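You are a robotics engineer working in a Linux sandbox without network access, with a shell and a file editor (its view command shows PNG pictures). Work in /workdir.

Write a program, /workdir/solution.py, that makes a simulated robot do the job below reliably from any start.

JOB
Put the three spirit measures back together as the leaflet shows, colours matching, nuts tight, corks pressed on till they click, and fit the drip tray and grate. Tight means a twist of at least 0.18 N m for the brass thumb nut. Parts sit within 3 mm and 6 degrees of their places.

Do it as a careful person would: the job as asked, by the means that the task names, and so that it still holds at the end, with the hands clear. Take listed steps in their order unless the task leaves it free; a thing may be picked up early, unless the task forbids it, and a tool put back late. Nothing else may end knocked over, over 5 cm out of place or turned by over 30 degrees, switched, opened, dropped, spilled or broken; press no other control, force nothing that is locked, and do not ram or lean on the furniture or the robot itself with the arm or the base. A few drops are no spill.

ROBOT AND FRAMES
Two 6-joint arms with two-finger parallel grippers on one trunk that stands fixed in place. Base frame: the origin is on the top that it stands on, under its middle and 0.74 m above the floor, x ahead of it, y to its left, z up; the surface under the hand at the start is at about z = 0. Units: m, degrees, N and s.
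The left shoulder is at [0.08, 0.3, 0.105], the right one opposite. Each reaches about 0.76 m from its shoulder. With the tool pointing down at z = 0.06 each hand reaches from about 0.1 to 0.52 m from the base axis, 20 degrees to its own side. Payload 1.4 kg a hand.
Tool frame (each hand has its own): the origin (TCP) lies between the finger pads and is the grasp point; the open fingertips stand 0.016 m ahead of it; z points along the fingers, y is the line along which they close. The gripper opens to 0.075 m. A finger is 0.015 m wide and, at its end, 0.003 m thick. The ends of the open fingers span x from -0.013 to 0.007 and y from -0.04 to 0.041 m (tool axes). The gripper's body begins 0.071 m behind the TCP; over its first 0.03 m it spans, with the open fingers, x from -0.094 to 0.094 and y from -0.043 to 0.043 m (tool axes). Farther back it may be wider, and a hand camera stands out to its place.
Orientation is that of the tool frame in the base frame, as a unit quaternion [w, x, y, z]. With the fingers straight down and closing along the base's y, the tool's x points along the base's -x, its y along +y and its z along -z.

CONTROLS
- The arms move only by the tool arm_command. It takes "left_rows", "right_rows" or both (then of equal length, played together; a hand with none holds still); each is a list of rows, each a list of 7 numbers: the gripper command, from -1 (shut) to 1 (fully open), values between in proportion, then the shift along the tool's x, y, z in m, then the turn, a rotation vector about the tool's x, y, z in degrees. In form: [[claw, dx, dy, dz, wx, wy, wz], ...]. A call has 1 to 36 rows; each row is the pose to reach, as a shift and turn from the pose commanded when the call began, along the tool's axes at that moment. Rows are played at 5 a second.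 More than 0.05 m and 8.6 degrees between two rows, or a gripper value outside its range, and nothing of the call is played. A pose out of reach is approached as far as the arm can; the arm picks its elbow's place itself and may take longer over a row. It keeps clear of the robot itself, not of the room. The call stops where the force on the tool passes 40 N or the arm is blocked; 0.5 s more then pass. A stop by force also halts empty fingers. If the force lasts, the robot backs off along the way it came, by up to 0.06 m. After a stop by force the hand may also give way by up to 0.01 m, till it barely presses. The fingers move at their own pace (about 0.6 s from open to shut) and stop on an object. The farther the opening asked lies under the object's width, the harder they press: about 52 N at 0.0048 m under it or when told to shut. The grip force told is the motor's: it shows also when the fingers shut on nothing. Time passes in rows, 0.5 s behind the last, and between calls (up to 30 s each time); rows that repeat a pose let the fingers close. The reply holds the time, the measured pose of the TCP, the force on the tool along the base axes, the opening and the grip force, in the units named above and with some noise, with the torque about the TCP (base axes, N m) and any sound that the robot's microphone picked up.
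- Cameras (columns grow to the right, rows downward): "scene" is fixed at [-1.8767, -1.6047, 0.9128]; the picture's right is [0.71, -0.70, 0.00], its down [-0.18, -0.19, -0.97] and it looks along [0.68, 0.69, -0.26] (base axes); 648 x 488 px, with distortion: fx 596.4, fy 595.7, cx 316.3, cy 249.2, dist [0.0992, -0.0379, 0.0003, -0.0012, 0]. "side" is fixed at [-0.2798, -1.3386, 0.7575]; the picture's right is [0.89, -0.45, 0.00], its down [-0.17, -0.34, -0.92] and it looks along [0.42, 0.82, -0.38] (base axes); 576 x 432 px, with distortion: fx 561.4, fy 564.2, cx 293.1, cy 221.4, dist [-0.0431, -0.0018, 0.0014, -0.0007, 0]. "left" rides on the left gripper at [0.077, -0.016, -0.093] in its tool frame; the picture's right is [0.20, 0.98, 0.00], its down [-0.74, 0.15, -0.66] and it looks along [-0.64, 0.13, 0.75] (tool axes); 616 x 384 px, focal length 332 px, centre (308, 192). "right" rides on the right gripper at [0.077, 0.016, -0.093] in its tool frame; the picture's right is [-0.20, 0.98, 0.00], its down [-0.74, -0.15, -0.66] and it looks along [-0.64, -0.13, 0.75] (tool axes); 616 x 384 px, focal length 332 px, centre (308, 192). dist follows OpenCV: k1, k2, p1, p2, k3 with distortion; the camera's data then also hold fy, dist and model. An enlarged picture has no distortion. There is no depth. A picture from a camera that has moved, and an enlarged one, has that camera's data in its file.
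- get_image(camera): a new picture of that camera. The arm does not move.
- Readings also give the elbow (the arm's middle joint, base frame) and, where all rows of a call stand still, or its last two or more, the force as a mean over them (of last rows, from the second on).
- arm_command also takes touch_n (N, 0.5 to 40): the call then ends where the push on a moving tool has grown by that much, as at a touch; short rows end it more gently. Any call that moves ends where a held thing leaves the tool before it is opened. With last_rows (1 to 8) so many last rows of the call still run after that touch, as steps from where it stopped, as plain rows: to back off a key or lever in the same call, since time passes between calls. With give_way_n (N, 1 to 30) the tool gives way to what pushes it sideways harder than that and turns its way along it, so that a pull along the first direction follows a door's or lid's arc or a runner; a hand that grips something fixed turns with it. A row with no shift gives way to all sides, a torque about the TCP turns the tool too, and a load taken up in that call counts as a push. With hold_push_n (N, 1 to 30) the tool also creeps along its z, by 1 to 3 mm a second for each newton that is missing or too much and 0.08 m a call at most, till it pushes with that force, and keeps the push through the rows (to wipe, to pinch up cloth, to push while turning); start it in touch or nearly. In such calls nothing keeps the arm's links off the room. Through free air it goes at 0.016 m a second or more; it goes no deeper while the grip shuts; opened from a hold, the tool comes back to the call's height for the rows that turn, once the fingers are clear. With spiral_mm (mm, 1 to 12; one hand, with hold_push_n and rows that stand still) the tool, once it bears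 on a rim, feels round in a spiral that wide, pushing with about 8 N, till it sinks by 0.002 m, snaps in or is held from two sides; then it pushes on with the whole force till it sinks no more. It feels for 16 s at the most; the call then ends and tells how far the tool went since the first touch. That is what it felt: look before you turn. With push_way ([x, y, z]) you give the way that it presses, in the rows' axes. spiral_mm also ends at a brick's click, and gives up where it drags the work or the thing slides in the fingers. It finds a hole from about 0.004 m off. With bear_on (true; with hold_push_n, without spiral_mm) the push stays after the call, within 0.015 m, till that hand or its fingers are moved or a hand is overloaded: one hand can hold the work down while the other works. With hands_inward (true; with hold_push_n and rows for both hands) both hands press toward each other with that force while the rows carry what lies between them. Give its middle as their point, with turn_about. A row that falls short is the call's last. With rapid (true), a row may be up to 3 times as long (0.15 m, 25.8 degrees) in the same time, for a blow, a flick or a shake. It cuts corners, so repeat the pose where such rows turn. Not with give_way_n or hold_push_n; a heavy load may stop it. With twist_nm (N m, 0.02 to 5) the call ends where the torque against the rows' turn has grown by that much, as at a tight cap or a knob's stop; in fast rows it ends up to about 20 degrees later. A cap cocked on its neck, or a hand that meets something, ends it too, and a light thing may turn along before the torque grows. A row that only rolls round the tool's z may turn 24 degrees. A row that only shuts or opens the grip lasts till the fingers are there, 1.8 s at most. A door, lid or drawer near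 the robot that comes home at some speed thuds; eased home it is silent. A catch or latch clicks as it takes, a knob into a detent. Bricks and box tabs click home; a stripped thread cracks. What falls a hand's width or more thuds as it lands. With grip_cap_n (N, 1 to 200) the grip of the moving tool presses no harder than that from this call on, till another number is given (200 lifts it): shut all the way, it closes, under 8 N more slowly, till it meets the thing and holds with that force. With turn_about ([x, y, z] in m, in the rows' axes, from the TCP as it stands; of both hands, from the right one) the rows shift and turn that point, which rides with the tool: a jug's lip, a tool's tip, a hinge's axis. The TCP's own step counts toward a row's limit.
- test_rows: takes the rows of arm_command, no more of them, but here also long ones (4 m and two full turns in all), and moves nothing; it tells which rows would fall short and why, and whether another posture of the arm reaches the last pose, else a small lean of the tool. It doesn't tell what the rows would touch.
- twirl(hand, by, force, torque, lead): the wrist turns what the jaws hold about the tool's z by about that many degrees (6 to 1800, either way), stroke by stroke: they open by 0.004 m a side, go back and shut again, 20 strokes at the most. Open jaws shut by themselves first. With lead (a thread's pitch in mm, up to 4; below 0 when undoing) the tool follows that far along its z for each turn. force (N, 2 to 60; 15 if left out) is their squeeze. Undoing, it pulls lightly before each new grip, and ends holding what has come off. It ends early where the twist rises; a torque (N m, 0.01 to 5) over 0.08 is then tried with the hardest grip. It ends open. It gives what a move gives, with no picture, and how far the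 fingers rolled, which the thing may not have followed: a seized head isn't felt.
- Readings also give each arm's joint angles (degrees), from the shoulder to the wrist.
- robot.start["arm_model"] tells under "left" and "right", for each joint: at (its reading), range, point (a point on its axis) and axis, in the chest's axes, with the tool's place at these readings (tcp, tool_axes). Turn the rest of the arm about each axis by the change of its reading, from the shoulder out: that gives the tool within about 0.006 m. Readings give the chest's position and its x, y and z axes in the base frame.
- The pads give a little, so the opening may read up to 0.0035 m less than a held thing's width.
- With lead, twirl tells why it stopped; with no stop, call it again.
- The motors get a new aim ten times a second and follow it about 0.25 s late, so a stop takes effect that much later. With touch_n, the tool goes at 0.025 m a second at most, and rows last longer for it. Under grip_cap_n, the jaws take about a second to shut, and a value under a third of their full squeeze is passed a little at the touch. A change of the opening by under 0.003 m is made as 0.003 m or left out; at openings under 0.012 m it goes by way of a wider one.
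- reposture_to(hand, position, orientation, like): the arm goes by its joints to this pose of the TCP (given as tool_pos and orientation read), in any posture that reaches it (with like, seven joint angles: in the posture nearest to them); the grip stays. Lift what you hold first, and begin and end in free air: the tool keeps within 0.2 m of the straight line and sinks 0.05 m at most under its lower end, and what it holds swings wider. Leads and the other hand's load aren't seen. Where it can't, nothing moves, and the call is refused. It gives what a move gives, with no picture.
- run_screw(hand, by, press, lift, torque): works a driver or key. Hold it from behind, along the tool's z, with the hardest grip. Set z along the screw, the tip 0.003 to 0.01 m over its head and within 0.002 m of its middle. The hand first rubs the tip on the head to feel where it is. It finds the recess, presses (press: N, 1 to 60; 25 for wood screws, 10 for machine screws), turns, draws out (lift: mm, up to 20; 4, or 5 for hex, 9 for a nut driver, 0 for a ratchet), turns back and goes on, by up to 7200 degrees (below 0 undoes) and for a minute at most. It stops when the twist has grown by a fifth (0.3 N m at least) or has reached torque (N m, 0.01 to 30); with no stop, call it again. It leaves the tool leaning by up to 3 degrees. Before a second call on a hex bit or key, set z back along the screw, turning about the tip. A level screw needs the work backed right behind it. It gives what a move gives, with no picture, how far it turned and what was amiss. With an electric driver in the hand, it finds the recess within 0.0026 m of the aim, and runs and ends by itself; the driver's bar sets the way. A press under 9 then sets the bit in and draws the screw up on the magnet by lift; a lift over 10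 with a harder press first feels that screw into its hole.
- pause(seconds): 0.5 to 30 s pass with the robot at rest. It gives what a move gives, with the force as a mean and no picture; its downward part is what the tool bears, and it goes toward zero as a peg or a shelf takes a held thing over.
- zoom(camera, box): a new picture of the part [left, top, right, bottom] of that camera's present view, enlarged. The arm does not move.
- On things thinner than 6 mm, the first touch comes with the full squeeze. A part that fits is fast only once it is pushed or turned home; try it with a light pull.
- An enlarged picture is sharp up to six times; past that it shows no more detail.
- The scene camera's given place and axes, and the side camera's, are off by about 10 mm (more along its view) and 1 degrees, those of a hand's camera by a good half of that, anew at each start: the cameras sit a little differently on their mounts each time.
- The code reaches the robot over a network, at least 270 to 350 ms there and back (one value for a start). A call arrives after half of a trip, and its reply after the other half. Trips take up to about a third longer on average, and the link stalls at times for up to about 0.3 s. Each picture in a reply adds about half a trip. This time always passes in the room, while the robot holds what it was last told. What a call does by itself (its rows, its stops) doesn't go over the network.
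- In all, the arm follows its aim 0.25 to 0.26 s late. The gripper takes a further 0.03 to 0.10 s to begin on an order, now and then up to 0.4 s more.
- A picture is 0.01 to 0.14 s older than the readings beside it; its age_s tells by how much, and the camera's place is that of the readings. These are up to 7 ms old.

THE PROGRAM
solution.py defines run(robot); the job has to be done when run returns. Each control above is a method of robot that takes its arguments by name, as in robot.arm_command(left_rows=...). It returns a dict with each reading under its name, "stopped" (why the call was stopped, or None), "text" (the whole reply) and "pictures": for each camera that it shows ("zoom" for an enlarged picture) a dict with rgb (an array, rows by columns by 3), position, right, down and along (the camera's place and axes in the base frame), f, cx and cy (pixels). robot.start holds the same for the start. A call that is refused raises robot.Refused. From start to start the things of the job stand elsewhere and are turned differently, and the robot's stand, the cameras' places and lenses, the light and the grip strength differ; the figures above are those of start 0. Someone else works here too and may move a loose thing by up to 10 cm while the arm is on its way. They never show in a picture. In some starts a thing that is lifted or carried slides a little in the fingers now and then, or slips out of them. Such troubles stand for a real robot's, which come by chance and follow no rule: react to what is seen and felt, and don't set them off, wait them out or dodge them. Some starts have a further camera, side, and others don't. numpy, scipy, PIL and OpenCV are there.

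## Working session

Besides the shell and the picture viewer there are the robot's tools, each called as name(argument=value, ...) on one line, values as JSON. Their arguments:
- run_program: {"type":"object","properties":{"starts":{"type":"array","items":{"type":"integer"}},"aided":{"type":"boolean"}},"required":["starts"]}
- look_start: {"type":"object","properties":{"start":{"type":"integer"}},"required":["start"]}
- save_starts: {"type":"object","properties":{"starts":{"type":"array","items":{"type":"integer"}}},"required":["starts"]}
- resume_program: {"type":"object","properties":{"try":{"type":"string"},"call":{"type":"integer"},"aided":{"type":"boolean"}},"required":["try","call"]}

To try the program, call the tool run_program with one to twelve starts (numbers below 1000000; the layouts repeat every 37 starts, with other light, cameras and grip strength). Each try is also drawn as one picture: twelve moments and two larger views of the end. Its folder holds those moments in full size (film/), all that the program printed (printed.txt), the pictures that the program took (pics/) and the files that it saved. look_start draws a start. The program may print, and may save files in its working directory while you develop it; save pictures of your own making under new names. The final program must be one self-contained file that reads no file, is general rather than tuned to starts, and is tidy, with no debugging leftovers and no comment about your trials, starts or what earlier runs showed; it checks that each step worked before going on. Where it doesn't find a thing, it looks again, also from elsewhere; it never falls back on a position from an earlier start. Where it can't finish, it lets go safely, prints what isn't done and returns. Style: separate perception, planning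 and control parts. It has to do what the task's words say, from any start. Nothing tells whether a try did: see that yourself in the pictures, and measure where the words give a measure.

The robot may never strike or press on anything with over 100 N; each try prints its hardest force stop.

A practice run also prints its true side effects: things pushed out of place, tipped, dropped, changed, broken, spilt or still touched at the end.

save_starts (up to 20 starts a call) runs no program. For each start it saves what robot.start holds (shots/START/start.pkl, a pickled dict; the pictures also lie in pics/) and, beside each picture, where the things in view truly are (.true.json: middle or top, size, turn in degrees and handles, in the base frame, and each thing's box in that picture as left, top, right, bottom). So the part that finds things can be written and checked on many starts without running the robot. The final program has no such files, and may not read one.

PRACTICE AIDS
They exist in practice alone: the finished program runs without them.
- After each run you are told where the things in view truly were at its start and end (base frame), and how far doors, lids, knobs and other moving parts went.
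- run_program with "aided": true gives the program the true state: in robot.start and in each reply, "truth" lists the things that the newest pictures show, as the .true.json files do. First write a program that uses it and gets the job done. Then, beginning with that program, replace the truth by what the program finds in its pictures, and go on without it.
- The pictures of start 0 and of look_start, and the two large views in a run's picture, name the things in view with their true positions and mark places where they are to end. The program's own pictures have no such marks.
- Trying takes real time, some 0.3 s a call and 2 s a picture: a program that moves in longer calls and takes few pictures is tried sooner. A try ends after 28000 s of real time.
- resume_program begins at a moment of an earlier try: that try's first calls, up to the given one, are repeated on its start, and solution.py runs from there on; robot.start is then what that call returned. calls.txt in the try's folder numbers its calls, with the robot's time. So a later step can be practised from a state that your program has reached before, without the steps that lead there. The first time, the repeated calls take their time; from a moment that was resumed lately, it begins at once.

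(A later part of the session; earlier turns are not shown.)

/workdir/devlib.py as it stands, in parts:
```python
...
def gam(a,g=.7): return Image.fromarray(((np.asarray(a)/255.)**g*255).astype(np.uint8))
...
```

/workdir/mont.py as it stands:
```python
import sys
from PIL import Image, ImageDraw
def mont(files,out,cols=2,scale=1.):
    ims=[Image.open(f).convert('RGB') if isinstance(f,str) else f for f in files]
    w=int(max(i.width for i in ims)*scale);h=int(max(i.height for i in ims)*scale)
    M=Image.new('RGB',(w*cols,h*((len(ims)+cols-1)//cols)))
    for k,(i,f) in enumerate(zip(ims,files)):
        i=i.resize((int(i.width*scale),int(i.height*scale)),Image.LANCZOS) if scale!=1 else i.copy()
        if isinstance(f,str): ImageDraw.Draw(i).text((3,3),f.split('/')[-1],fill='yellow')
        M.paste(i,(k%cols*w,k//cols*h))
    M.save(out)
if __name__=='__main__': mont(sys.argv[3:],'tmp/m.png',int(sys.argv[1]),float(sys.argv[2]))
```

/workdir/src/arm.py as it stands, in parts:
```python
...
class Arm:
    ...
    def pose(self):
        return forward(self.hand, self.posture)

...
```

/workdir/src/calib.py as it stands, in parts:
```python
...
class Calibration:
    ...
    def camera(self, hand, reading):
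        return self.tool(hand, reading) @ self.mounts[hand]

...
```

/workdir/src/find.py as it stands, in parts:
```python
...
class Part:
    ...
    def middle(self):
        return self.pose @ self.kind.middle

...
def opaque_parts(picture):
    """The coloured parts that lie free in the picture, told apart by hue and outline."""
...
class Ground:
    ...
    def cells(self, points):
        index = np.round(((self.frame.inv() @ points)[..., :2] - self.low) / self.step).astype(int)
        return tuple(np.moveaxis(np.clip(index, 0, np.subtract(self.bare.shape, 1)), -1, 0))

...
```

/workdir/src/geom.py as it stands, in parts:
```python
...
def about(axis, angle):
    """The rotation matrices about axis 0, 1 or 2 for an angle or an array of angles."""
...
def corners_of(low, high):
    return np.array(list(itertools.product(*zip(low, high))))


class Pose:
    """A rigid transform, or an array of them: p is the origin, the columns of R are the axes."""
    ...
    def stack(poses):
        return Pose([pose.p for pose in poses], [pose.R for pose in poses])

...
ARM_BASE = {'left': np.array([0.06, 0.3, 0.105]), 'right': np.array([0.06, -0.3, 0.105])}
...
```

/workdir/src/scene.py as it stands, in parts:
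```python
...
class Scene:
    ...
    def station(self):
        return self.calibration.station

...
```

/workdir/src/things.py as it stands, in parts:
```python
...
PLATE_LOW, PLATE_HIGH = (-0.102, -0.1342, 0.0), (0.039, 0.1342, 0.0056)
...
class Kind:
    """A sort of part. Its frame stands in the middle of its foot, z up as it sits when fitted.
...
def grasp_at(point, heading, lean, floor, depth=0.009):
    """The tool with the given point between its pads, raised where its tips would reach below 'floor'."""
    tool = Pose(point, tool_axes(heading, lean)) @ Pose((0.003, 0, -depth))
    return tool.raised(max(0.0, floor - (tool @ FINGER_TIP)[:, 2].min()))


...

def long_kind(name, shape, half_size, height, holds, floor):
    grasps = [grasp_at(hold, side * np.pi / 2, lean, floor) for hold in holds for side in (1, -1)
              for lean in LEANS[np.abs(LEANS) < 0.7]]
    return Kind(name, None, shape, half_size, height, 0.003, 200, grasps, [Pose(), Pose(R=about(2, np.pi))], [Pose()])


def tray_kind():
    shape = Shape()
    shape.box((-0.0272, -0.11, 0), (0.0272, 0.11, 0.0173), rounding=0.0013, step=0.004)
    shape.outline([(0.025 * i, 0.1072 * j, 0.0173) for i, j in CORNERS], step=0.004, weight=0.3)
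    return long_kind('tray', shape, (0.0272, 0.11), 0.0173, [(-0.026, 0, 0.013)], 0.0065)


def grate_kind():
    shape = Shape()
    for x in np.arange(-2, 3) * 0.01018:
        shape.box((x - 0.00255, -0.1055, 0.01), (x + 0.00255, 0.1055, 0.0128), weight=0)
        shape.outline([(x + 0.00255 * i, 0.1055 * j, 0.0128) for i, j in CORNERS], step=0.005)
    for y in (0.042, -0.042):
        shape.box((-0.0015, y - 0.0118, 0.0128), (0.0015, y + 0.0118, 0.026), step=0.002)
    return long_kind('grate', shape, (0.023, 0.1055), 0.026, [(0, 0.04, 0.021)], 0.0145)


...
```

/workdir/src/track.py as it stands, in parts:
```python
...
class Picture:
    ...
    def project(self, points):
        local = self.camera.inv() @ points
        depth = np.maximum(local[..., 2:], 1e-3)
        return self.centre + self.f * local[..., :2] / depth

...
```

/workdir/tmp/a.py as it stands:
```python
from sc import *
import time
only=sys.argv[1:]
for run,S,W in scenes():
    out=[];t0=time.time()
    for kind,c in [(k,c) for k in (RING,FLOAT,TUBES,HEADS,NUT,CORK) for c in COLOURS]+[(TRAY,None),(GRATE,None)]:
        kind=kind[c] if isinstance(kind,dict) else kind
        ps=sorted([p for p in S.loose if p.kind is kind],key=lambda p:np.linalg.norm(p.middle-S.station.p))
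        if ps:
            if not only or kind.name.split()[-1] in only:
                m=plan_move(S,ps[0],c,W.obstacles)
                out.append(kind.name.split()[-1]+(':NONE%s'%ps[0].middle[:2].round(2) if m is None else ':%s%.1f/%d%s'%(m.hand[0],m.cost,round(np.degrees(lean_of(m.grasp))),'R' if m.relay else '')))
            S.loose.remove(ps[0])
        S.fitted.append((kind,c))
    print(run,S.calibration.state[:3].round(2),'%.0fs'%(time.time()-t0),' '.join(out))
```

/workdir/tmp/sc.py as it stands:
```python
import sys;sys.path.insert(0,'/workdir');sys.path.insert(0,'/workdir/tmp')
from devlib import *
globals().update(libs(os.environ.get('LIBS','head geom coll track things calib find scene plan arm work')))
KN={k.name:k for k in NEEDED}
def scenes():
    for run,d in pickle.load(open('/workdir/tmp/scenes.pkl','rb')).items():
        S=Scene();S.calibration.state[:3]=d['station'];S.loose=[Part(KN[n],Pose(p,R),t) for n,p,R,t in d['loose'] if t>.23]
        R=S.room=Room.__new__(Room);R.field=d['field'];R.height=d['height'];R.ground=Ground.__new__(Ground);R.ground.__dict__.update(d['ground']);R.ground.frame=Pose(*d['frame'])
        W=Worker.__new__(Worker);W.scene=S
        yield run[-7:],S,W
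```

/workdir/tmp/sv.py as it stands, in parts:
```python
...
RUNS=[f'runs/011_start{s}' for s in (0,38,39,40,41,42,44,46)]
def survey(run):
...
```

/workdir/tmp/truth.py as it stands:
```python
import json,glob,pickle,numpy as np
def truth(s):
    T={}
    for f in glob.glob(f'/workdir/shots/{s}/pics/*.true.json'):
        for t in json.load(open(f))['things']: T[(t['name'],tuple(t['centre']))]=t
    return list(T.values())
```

View /workdir/tmp/m.png

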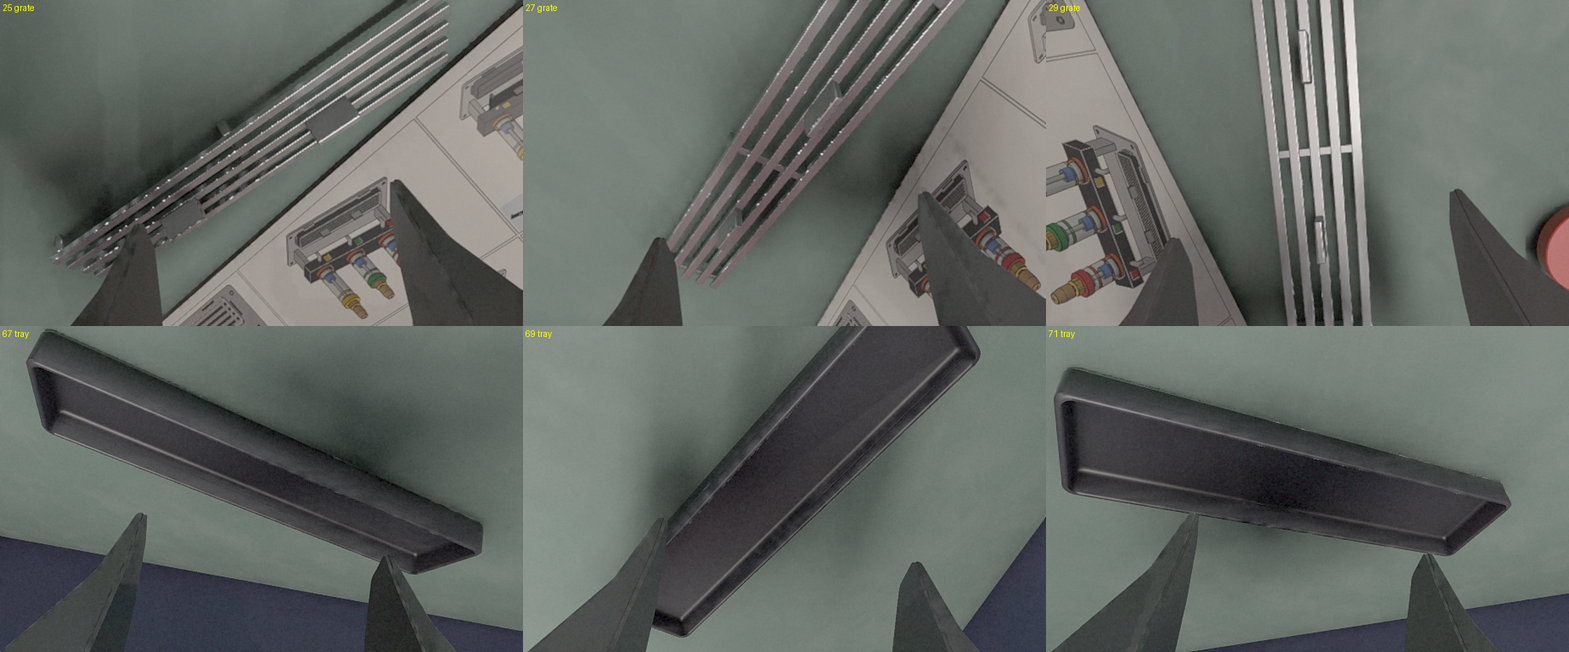

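```bash
cd /workdir; python3 - <<'E'
s=open('src/things.py').read()
a=s.index('def long_kind');b=s.index('def tray_kind')
s=s[:a]+'''def long_kind(name, shape, half_size, height, width, holds, floor):
    """Each hold is a point and the heading of the thin wall or the edges that are pinched there."""
    grasps = [grasp_at(point, heading + turn, lean, floor) for point, heading in holds for turn in (0, np.pi)
              for lean in np.radians(np.arange(-60, 61, 10))]
    return Kind(name, None, shape, half_size, height, width, 200, grasps, [Pose(), Pose(R=about(2, np.pi))], [Pose()])


'''+s[b:]
s=s.replace("return long_kind('tray', shape, (0.0272, 0.11), 0.0173, [(-0.026, 0, 0.013)], 0.0065)","""holds = [((-0.026, y, 0.013), np.pi / 2) for y in np.arange(-3, 4) * 0.025] + [((-0.004, y, 0.013), 0) for y in (0.1087, -0.1087)]
    return long_kind('tray', shape, (0.0272, 0.11), 0.0173, 0.003, holds, 0.0065)""")
s=s.replace("0.026, [(0, 0.04, 0.021)], 0.0145)","0.026, 0.024, [((0, 0.042, 0.021), 0)], 0.0148)")
open('src/things.py','w').write(s)
E
cd tmp; python3 a.py tray grate cork
```

```text
_start0 [ 0.34 -0.15  0.  ] 1s cork:l1.2/-65 cork:r0.7/75 cork:r0.6/75 tray:l2.9/40 grate:r5.6/40
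start38 [ 0.35 -0.15 -0.01] 0s cork:l2.8/-45 cork:r1.9/-60 tray:r6.2/40 grate:r5.6/40
start39 [ 0.36 -0.14  0.02] 1s cork:r0.7/75 cork:r1.1/90 cork:r1.2/35 tray:l3.0/40 grate:r5.6/40
start40 [ 0.36 -0.14  0.8 ] 6s cork:r1.5/-60 cork:r4.3/105R cork:NONE[ 0.58 -0.52] tray:l3.2/40 grate:r5.8/40
start41 [ 0.35  0.14 -0.  ] 1s cork:r0.6/75 cork:r0.6/80 cork:r0.5/75 tray:l2.9/40 grate:r5.6/40
start42 [0.35 0.15 0.01] 1s cork:r1.6/90 cork:l1.1/35 cork:l1.2/40 tray:l3.0/40 grate:r5.6/40
start44 [0.29 0.1  0.  ] 6s cork:r1.4/100 cork:r0.9/90 cork:l7.2/-100R tray:l2.9/40 grate:l5.6/40
start46 [ 0.35  0.14 -0.02] 6s cork:l4.0/125R cork:NONE[ 0.46 -0.06] cork:l0.6/75 tray:l2.9/40 grate:r5.7/40
```

```bash
cd /workdir/tmp; cat > top.py <<'E'
from sc import *
def topview(S,k=500):
    from PIL import ImageDraw
    x,y=np.mgrid[.85:-.25:-1/k,.85:-.85:-1/k];P=np.stack([x,y,0*x],-1);c=S.room.ground.cells(P);h=S.room.height[c]
    im=np.stack([np.clip(255-h*600,60,255)]*3,-1).astype(np.uint8);im[S.room.ground.bare[c]&(h<.01)]=(200,235,200);im=Image.fromarray(im);d=ImageDraw.Draw(im)
    px=lambda p:[((.85-q[1])*k,(.85-q[0])*k) for q in np.atleast_2d(p)]
    d.polygon(px(S.station@corners_of(PLATE_LOW,PLATE_HIGH)[[0,2,6,4]]),outline='blue')
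    for p in S.loose:
        h=cv2.convexHull(np.float32(px(p.pose@p.kind.hull)))[:,0];d.polygon([tuple(v) for v in h],outline='red');d.text(px(p.middle)[0],p.kind.name[:1]+p.kind.name.split()[-1][:4],fill='black')
    for b in (*ARM_BASE.values(),np.zeros(3)): u,v=px(b)[0];d.ellipse([u-22,v-22,u+22,v+22],outline='black')
    return im
if __name__=='__main__':
    mont([topview(S) for r,S,W in scenes() if r[-2:] in sys.argv[1:]],'/workdir/tmp/m.png',2,1)
E
python3 top.py 40 46; ls ../runs/011_start40 ../runs/011_start40/pics | head -40
```

```text
../runs/011_start40:
calls.txt
film
film.png
log.pkl
pics
printed.txt
solution.py

../runs/011_start40/pics:
000_left.json
000_left.png
000_right.json
000_right.png
000_scene.json
000_scene.png
000_side.json
000_side.png
005_zoom.json
005_zoom.png
008_left.json
008_left.png
011_left.json
011_left.png
013_left.json
013_left.png
016_left.json
016_left.png
018_left.json
018_left.png
021_left.json
021_left.png
028_zoom.json
028_zoom.png
031_right.json
031_right.png
034_right.json
034_right.png
036_right.json
036_right.png
```

View /workdir/tmp/m.png

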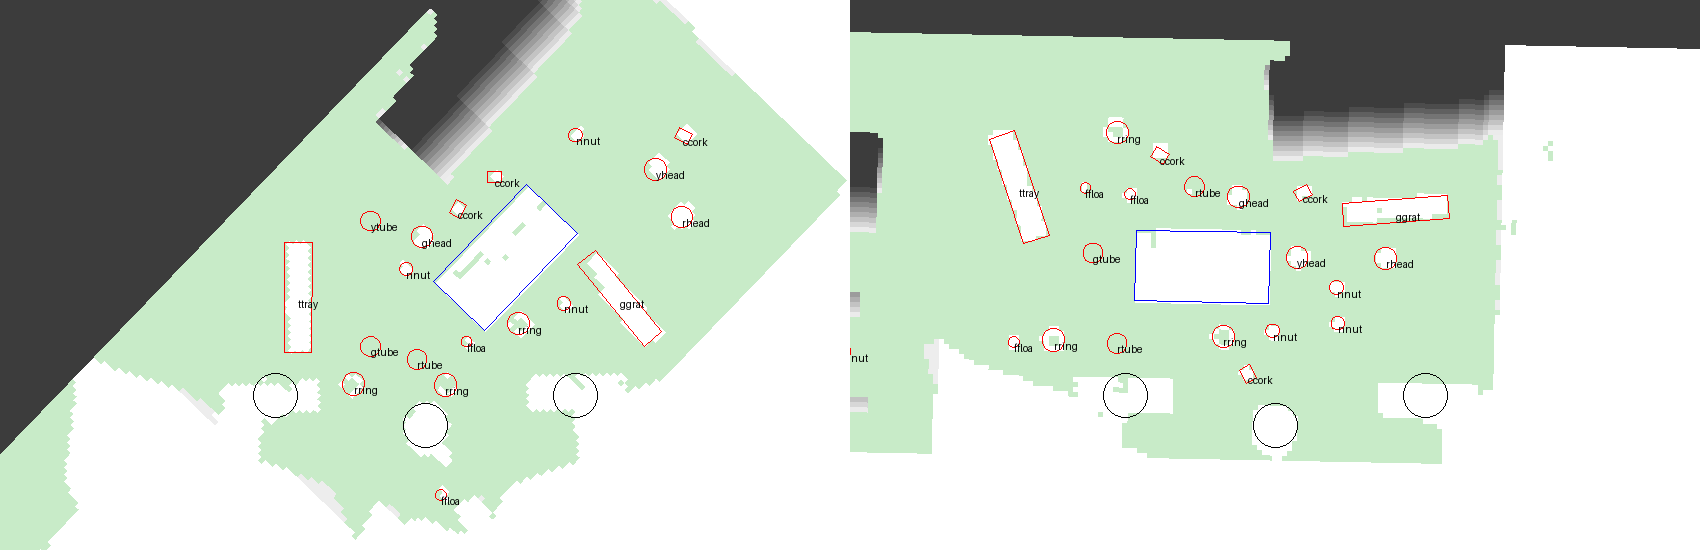

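```bash
cd /workdir; python3 - <<'E'
from devlib import *
ims=[]
for s in (3,9):
  for cam in ('side','scene'):
    f=f'shots/{s}/pics/000_{cam}.png'
    if os.path.exists(f):
        im=Image.open(f);ims.append(im);print(f);break
mont(ims,'tmp/m2.png',2,1.5)
E
```

```text
shots/3/pics/000_side.png
shots/9/pics/000_side.png
```

```bash
cd /workdir/tmp; cat > v.py <<'E'
from sv import *
import glob
ims=[]
for run in RUNS:
    cal,P=survey(run)
    best={}
    for p in P:
        for part in opaque_parts(p):
            if part.kind.colour=='yellow' and abs(part.middle[1])>.5 :
                u,v=p.project(part.middle).round().astype(int);d=np.linalg.norm(part.middle-p.camera.p)
                print(run[-7:],part.kind.name,part.middle.round(3),round(part.trust,2),round(d,2),part.upright)
                if d<.5: ims.append(gam(p.rgb).crop((u-60,v-45,u+60,v+45)).resize((360,270),Image.BICUBIC))
mont(ims[:12],'/workdir/tmp/m.png',4,1)
E
cd ..; python3 tmp/v.py; python3 - <<'E'
import json,glob,numpy as np
for s in range(20):
    T={}
    for f in glob.glob(f'/workdir/shots/{s}/pics/*.true.json'):
        for t in json.load(open(f))['things']: T[(t['name'],tuple(t['centre'] if 'centre' in t else t['middle']))]=t
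    P=np.array([k[1] for k in T]);print(s,len(T),P.min(0)[:2],P.max(0)[:2],'maxreach %.2f'%np.min([np.linalg.norm(P[:,:2]-(.06,y),axis=1) for y in(.3,-.3)],axis=0).max())
E
```

```text
start38 nut [0.133 0.552 0.006] 0.9 0.49 True
start38 yellow head [ 0.335 -0.621  0.01 ] 0.94 0.52 True
start38 yellow head [ 0.331 -0.613  0.01 ] 0.94 0.53 True
start41 nut [0.118 0.802 0.006] 0.85 0.62 True
start41 nut [0.117 0.872 0.006] 0.84 0.67 True
start41 nut [0.132 0.802 0.006] 0.85 0.57 True
start41 nut [0.13  0.871 0.006] 0.84 0.61 True
start42 nut [0.132 0.849 0.006] 0.92 0.65 True
start42 nut [0.133 0.926 0.006] 0.94 0.7 True
start42 nut [0.137 0.849 0.006] 0.91 0.59 True
start42 nut [0.137 0.927 0.006] 0.91 0.64 True
start44 nut [0.064 0.915 0.006] 0.8 0.71 True
start44 nut [0.064 1.017 0.006] 0.76 0.78 True
start44 nut [0.042 0.882 0.006] 0.84 0.62 True
start44 nut [0.044 0.976 0.006] 0.81 0.68 True
start46 nut [0.125 0.828 0.006] 0.9 0.63 True
start46 nut [0.124 0.901 0.006] 0.88 0.68 True
start46 nut [0.131 0.837 0.006] 0.93 0.58 True
start46 nut [0.129 0.912 0.006] 0.9 0.63 True
0 16 [ 0.137 -0.464] [0.569 0.303] maxreach 0.54
1 16 [ 0.09  -0.618] [0.622 0.126] maxreach 0.59
2 16 [ 0.117 -0.51 ] [0.611 0.235] maxreach 0.60
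3 16 [-0.136 -0.528] [0.57  0.239] maxreach 0.55
4 16 [ 0.114 -0.239] [0.591 0.561] maxreach 0.54
5 16 [ 0.077 -0.213] [0.619 0.586] maxreach 0.58
6 16 [ 0.15 -0.47] [0.528 0.402] maxreach 0.52
7 16 [-0.027 -0.34 ] [0.487 0.553] maxreach 0.45
8 16 [ 0.075 -0.543] [0.54  0.213] maxreach 0.56
9 16 [ 0.156 -0.229] [0.579 0.525] maxreach 0.52
10 16 [ 0.129 -0.535] [0.504 0.293] maxreach 0.46
11 16 [ 0.063 -0.489] [0.513 0.303] maxreach 0.47
12 16 [ 0.153 -0.362] [0.542 0.369] maxreach 0.51
13 16 [ 0.117 -0.341] [0.565 0.59 ] maxreach 0.52
14 16 [ 0.069 -0.393] [0.543 0.376] maxreach 0.56
15 16 [ 0.147 -0.487] [0.6   0.392] maxreach 0.61
16 16 [ 0.101 -0.309] [0.595 0.571] maxreach 0.54
17 16 [ 0.059 -0.481] [0.517 0.324] maxreach 0.52
18 16 [ 0.08  -0.458] [0.589 0.228] maxreach 0.55
19 16 [ 0.092 -0.43 ] [0.532 0.349] maxreach 0.55
```

```bash
cd /workdir; grep -h "check\|end \[" runs/013_start0/printed.txt runs/014_start0/printed.txt runs/012_start0/printed.txt | cut -c1-150; grep -h "stopped" runs/*/printed.txt | cut -c1-260 | sort | uniq | tail -8; grep -h " held\| take" runs/013_start0/printed.txt runs/014_start0/printed.txt | cut -c1-120 | head -50
```

```text
  88 end [-0.875  0.733  0.83 ] [-0.3, -0.7, 1.8]
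  91 check ring red [-0.687  0.03   0.981] [0.9 3.1 0. ] 0.76
 118 end [-0.222 -0.822 -0.617] [-0.6, 1.0, 1.5]
 121 check ring green [ 0.011 -0.361  0.955] [ 1.2 -0.4 -0.1] 0.68
 174 end [-0.44   0.658  0.007] [0.2, 0.1, 1.3]
 177 check ring yellow [-0.6  0.4  1.1] [-1.1  3.7  0.4] 0.69
 210 check float red [ 1.1 -0.4 -0.5] [-0.151 -0.281 -0.   ] 0.74
 241 check float green [ 0.36   0.116 -0.293] [-0.171  0.389 -0.   ] 0.68
 272 check float yellow [ 0.934  0.126 -0.263] [-0.069  0.252 -0.   ] 0.67
 305 end [ 2.4 -0.5 -0.5] [-0.6, -0.7, 2.8]
 308 check red tube red [ 1.9 -2.1 -0.3] [-0.93  -0.823 -0.   ] 0.76
 336 end [ 1.6  1.9 -0.1] [0.7, -1.0, 4.4]
 339 check green tube green [1.9 0.9 0.2] [ 0.115 -0.616 -0.   ] 0.75
 367 end [ 0.898 -0.164  0.205] [1.1, 0.2, 3.3]
 370 check yellow tube yellow [ 1.8 -0.1  0.9] [-0.3 -1.7  0. ] 0.75
 399 end [ 3.   1.9 -2.1] [3.1, 2.2, 1.7]
 402 check red head red [ 1.5  0.9 -1.3] [-0.012  0.502 -0.001] 0.74
 431 end [-0.187 -0.467  0.325] [1.5, -3.6, 1.9]
 434 check green head green [ 1.4 -1.5 -0.8] [-0.467 -0.148 -0.   ] 0.73
 466 end [ 3.1  0.5 -0.6] [2.0, -0.3, 3.4]
 469 check yellow head yellow [-0.456  0.045  0.163] [ 0.482  0.84  -0.   ] 0.66
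  90 check ring red [-0.991 -0.106  0.983] [0.187 0.462 0.   ] 0.59
 116 check ring green [0.2 0.7 6.8] [-2.1  2.3 -0. ] 0.27
 146 check ring yellow [-0.7  0.1  1.2] [0.253 0.179 0.   ] 0.59
   #591 stopped in row 14 (right hand): the torque grew by the amount asked; the commanded pose is now the measured one
   #595 stopped in row 9 (left hand): the held thing left the tool; the commanded pose is now the measured one
STOP 100 stopped in row 21 (right hand): the force on the tool passed its limit at 40 N (the readings are from after the stop); the commanded pose is now the measured one
STOP 100 stopped in row 22 (right hand): the force on the tool passed its limit at 40 N (the readings are from after the stop); the commanded pose is now the measured one
STOP 106 stopped in row 8 (right hand): the force on the tool passed its limit at 54 N (the readings are from after the stop); the commanded pose is now the measured one
STOP 94 stopped in row 9 (right hand): the force on the tool passed its limit at 45 N (the readings are from after the stop); the commanded pose is now the measured one
STOP 94 stopped in row 9 (right hand): the force on the tool passed its limit at 53 N (the readings are from after the stop); the commanded pose is now the measured one
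chest axes: [[1.0, 0.0, 0.0], [0.0, 1.0, 0.0], [0.0, 0.0, 1.0]] ['stopped', 'text', 'time_s', 'left_tool_pos', 'left_orientation', 'left_contact_force', 'left_wrist_torque', 'left_finger_gap', 'left_grip_force', 'left_joint angles', 'left_elbow', 'right_tool_p
  63 take ring right [-1.7 -2.4 -0.9] 0.77
  73 held ring [ 1.2 -1.   2.2] [ 0.5 -2.8  0.9] 0.81 311 gap 0.0435
  76 held ring [-0.057 -0.016  0.102] [ 0.144 -0.116  0.313] 0.81 307 gap 0.0435
  80 held ring [-0.118  0.007 -0.142] [0.147 0.939 0.314] 0.7 307 gap 0.0435
  98 take ring right [-1.8 -2.6 -0.4] 0.78
 108 held ring [1.5 1.7 1.7] [-0.  -1.7  0.1] 0.78 304 gap 0.043
 110 held ring [-0.093 -0.057  0.224] [ 0.105 -0.399  0.168] 0.76 306 gap 0.043
 114 held ring [ 0.049  0.088 -0.234] [0.374 0.637 0.624] 0.67 305 gap 0.043
 128 take ring left [-3.3 -0.8 -0.6] 0.84
 137 held ring [ 2.5 -0.2  1.9] [-0.1 -1.9 -0.2] 0.8 288 gap 0.0421
 151 take ring right [-1.   2.1 -3. ] 0.78
 161 held ring [2.5 1.4 3. ] [-0.2 -2.4 -0.1] 0.81 300 gap 0.0421
 163 held ring [0.095 0.015 0.093] [ 0.144 -0.637  0.312] 0.81 293 gap 0.0421
 167 held ring [-0.044 -0.026 -0.196] [-0.     0.989 -0.005] 0.69 295 gap 0.0421
 184 take float left [ 0.1 -2.6  2. ] 0.83
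 192 held float [ 0.3  0.5 -2.1] [ 0.338  0.379 -0.831] 0.49 127 gap 0.02
 194 held float [ 1.4  1.1 -1.5] [ 0.371 -0.29  -0.51 ] 0.6 120 gap 0.02
 218 take float right [ 1.1 -1.9  0.8] 0.83
 228 held float [0.197 0.98  0.122] [-0.043  0.41   0.245] 0.87 126 gap 0.0193
 230 held float [ 0.688  0.079 -0.721] [-0.061  0.253  0.196] 0.8 126 gap 0.0193
 249 take float right [ 5.8 -2.2  0.8] 0.84
 255 held float [ 0.663 -0.159  0.231] [-0.024  0.814  0.064] 0.84 136 gap 0.0193
 257 held float [ 1.   0.1 -1.2] [-0.024  0.076  0.109] 0.76 135 gap 0.0193
 280 take red tube left [-5.  -6.7 -0.2] 0.75
 290 held red tube [-0.4 -0.3 -2.7] [-0.3 -1.7  0.8] 0.71 302 gap 0.0373
 292 held red tube [ 0.112  0.024 -0.129] [-0.073  0.056  0.234] 0.75 302 gap 0.0373
 297 held red tube [-0.21  0.01  0.36] [ 0.054  0.147 -0.164] 0.74 301 gap 0.0373
 315 take green tube right [-0.3  2.7  1.6] 0.71
 325 held green tube [-0.156  0.275 -0.185] [-0.185  0.627  0.672] 0.76 295 gap 0.038
 327 held green tube [ 0.042  0.004 -0.064] [-0.084 -0.041  0.283] 0.82 295 gap 0.038
 331 held green tube [-0.295 -0.041  0.759] [-0.001  0.857 -0.002] 0.76 295 gap 0.038
 383 take yellow tube right [ 3.4 -4.2  7.3] 0.72
 396 held yellow tube [ 0.035 -0.451 -0.955] [ 0.13  -0.479 -0.712] 0.74 306 gap 0.0375
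 398 held yellow tube [ 0.352  0.129 -0.696] [ 0.056 -0.592 -0.144] 0.82 307 gap 0.0375
 346 take yellow tube right [ 2.4 -0.4  1.1] 0.7
 356 held yellow tube [-1.   1.7  1.6] [ 0.208  0.45  -0.244] 0.76 324 gap 0.0384
 360 held yellow tube [ 0.254 -0.091 -0.544] [ 0.126 -0.636 -0.542] 0.76 322 gap 0.0384
 365 held yellow tube [-0.002 -0.049 -0.008] [-0.046 -0.063  0.16 ] 0.77 323 gap 0.0384
 377 take red head right [1.5 1.8 2.2] 0.76
 383 held red head [-1.7  0.6  1.3] [-0.039 -0.264 -0.107] 0.78 219 gap 0.0412
 385 held red head [-0.185 -0.104  0.215] [ 0.078 -0.044 -0.14 ] 0.75 217 gap 0.0412
 410 take green head left [-2.4 -1.2  1.2] 0.77
 415 held green head [-1.3  1.   0.1] [ 0.114 -0.214 -0.242] 0.7 201 gap 0.0414
 417 held green head [-0.658  0.697  0.833] [-0.131  0.08   0.454] 0.74 201 gap 0.0414
 442 take yellow head right [5.9 1.8 3.7] 0.73
 452 held yellow head [-2.   0.7  1.6] [-0.306  0.428  0.677] 0.79 213 gap 0.0412
 454 held yellow head [-0.079  0.256  0.032] [-0.043 -0.109  0.046] 0.71 208 gap 0.0412
 476 take nut right [-1.6  0.6  2.8] 0.74
 486 held nut [ 0.179 -0.689  0.165] [ 0.138 -0.645 -0.35 ] 0.77 181 gap 0.0258
 488 held nut [ 0.073 -0.062 -0.134] [-0.038  0.142  0.081] 0.71 176 gap 0.0258
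```

```bash
cd /workdir; ls; cat build.sh; wc -l src/*
```

```text
__pycache__
build.sh
devlib.py
fake.py
lst.py
mont.py
pics
runs
shots
solution.py
src
start0
tmp
#!/bin/sh
# usage: build.sh part1 part2 ... (files in src/)
cd /workdir/src; for f in "$@"; do cat $f.py; done > ../solution.py; python3 -m py_compile ../solution.py; date
   178 src/arm.py
    91 src/calib.py
   144 src/coll.py
    76 src/dev0.py
    80 src/dev1.py
    59 src/dev2.py
    20 src/e1.py
    33 src/e2.py
    23 src/e3.py
    13 src/e4.py
    17 src/e5.py
    66 src/e6.py
    61 src/e7.py
    67 src/e8.py
   325 src/find.py
   154 src/geom.py
    11 src/head.py
    38 src/kin.py
    58 src/log.py
   140 src/plan.py
   132 src/scene.py
   180 src/things.py
   259 src/track.py
   325 src/work.py
  2550 total
```

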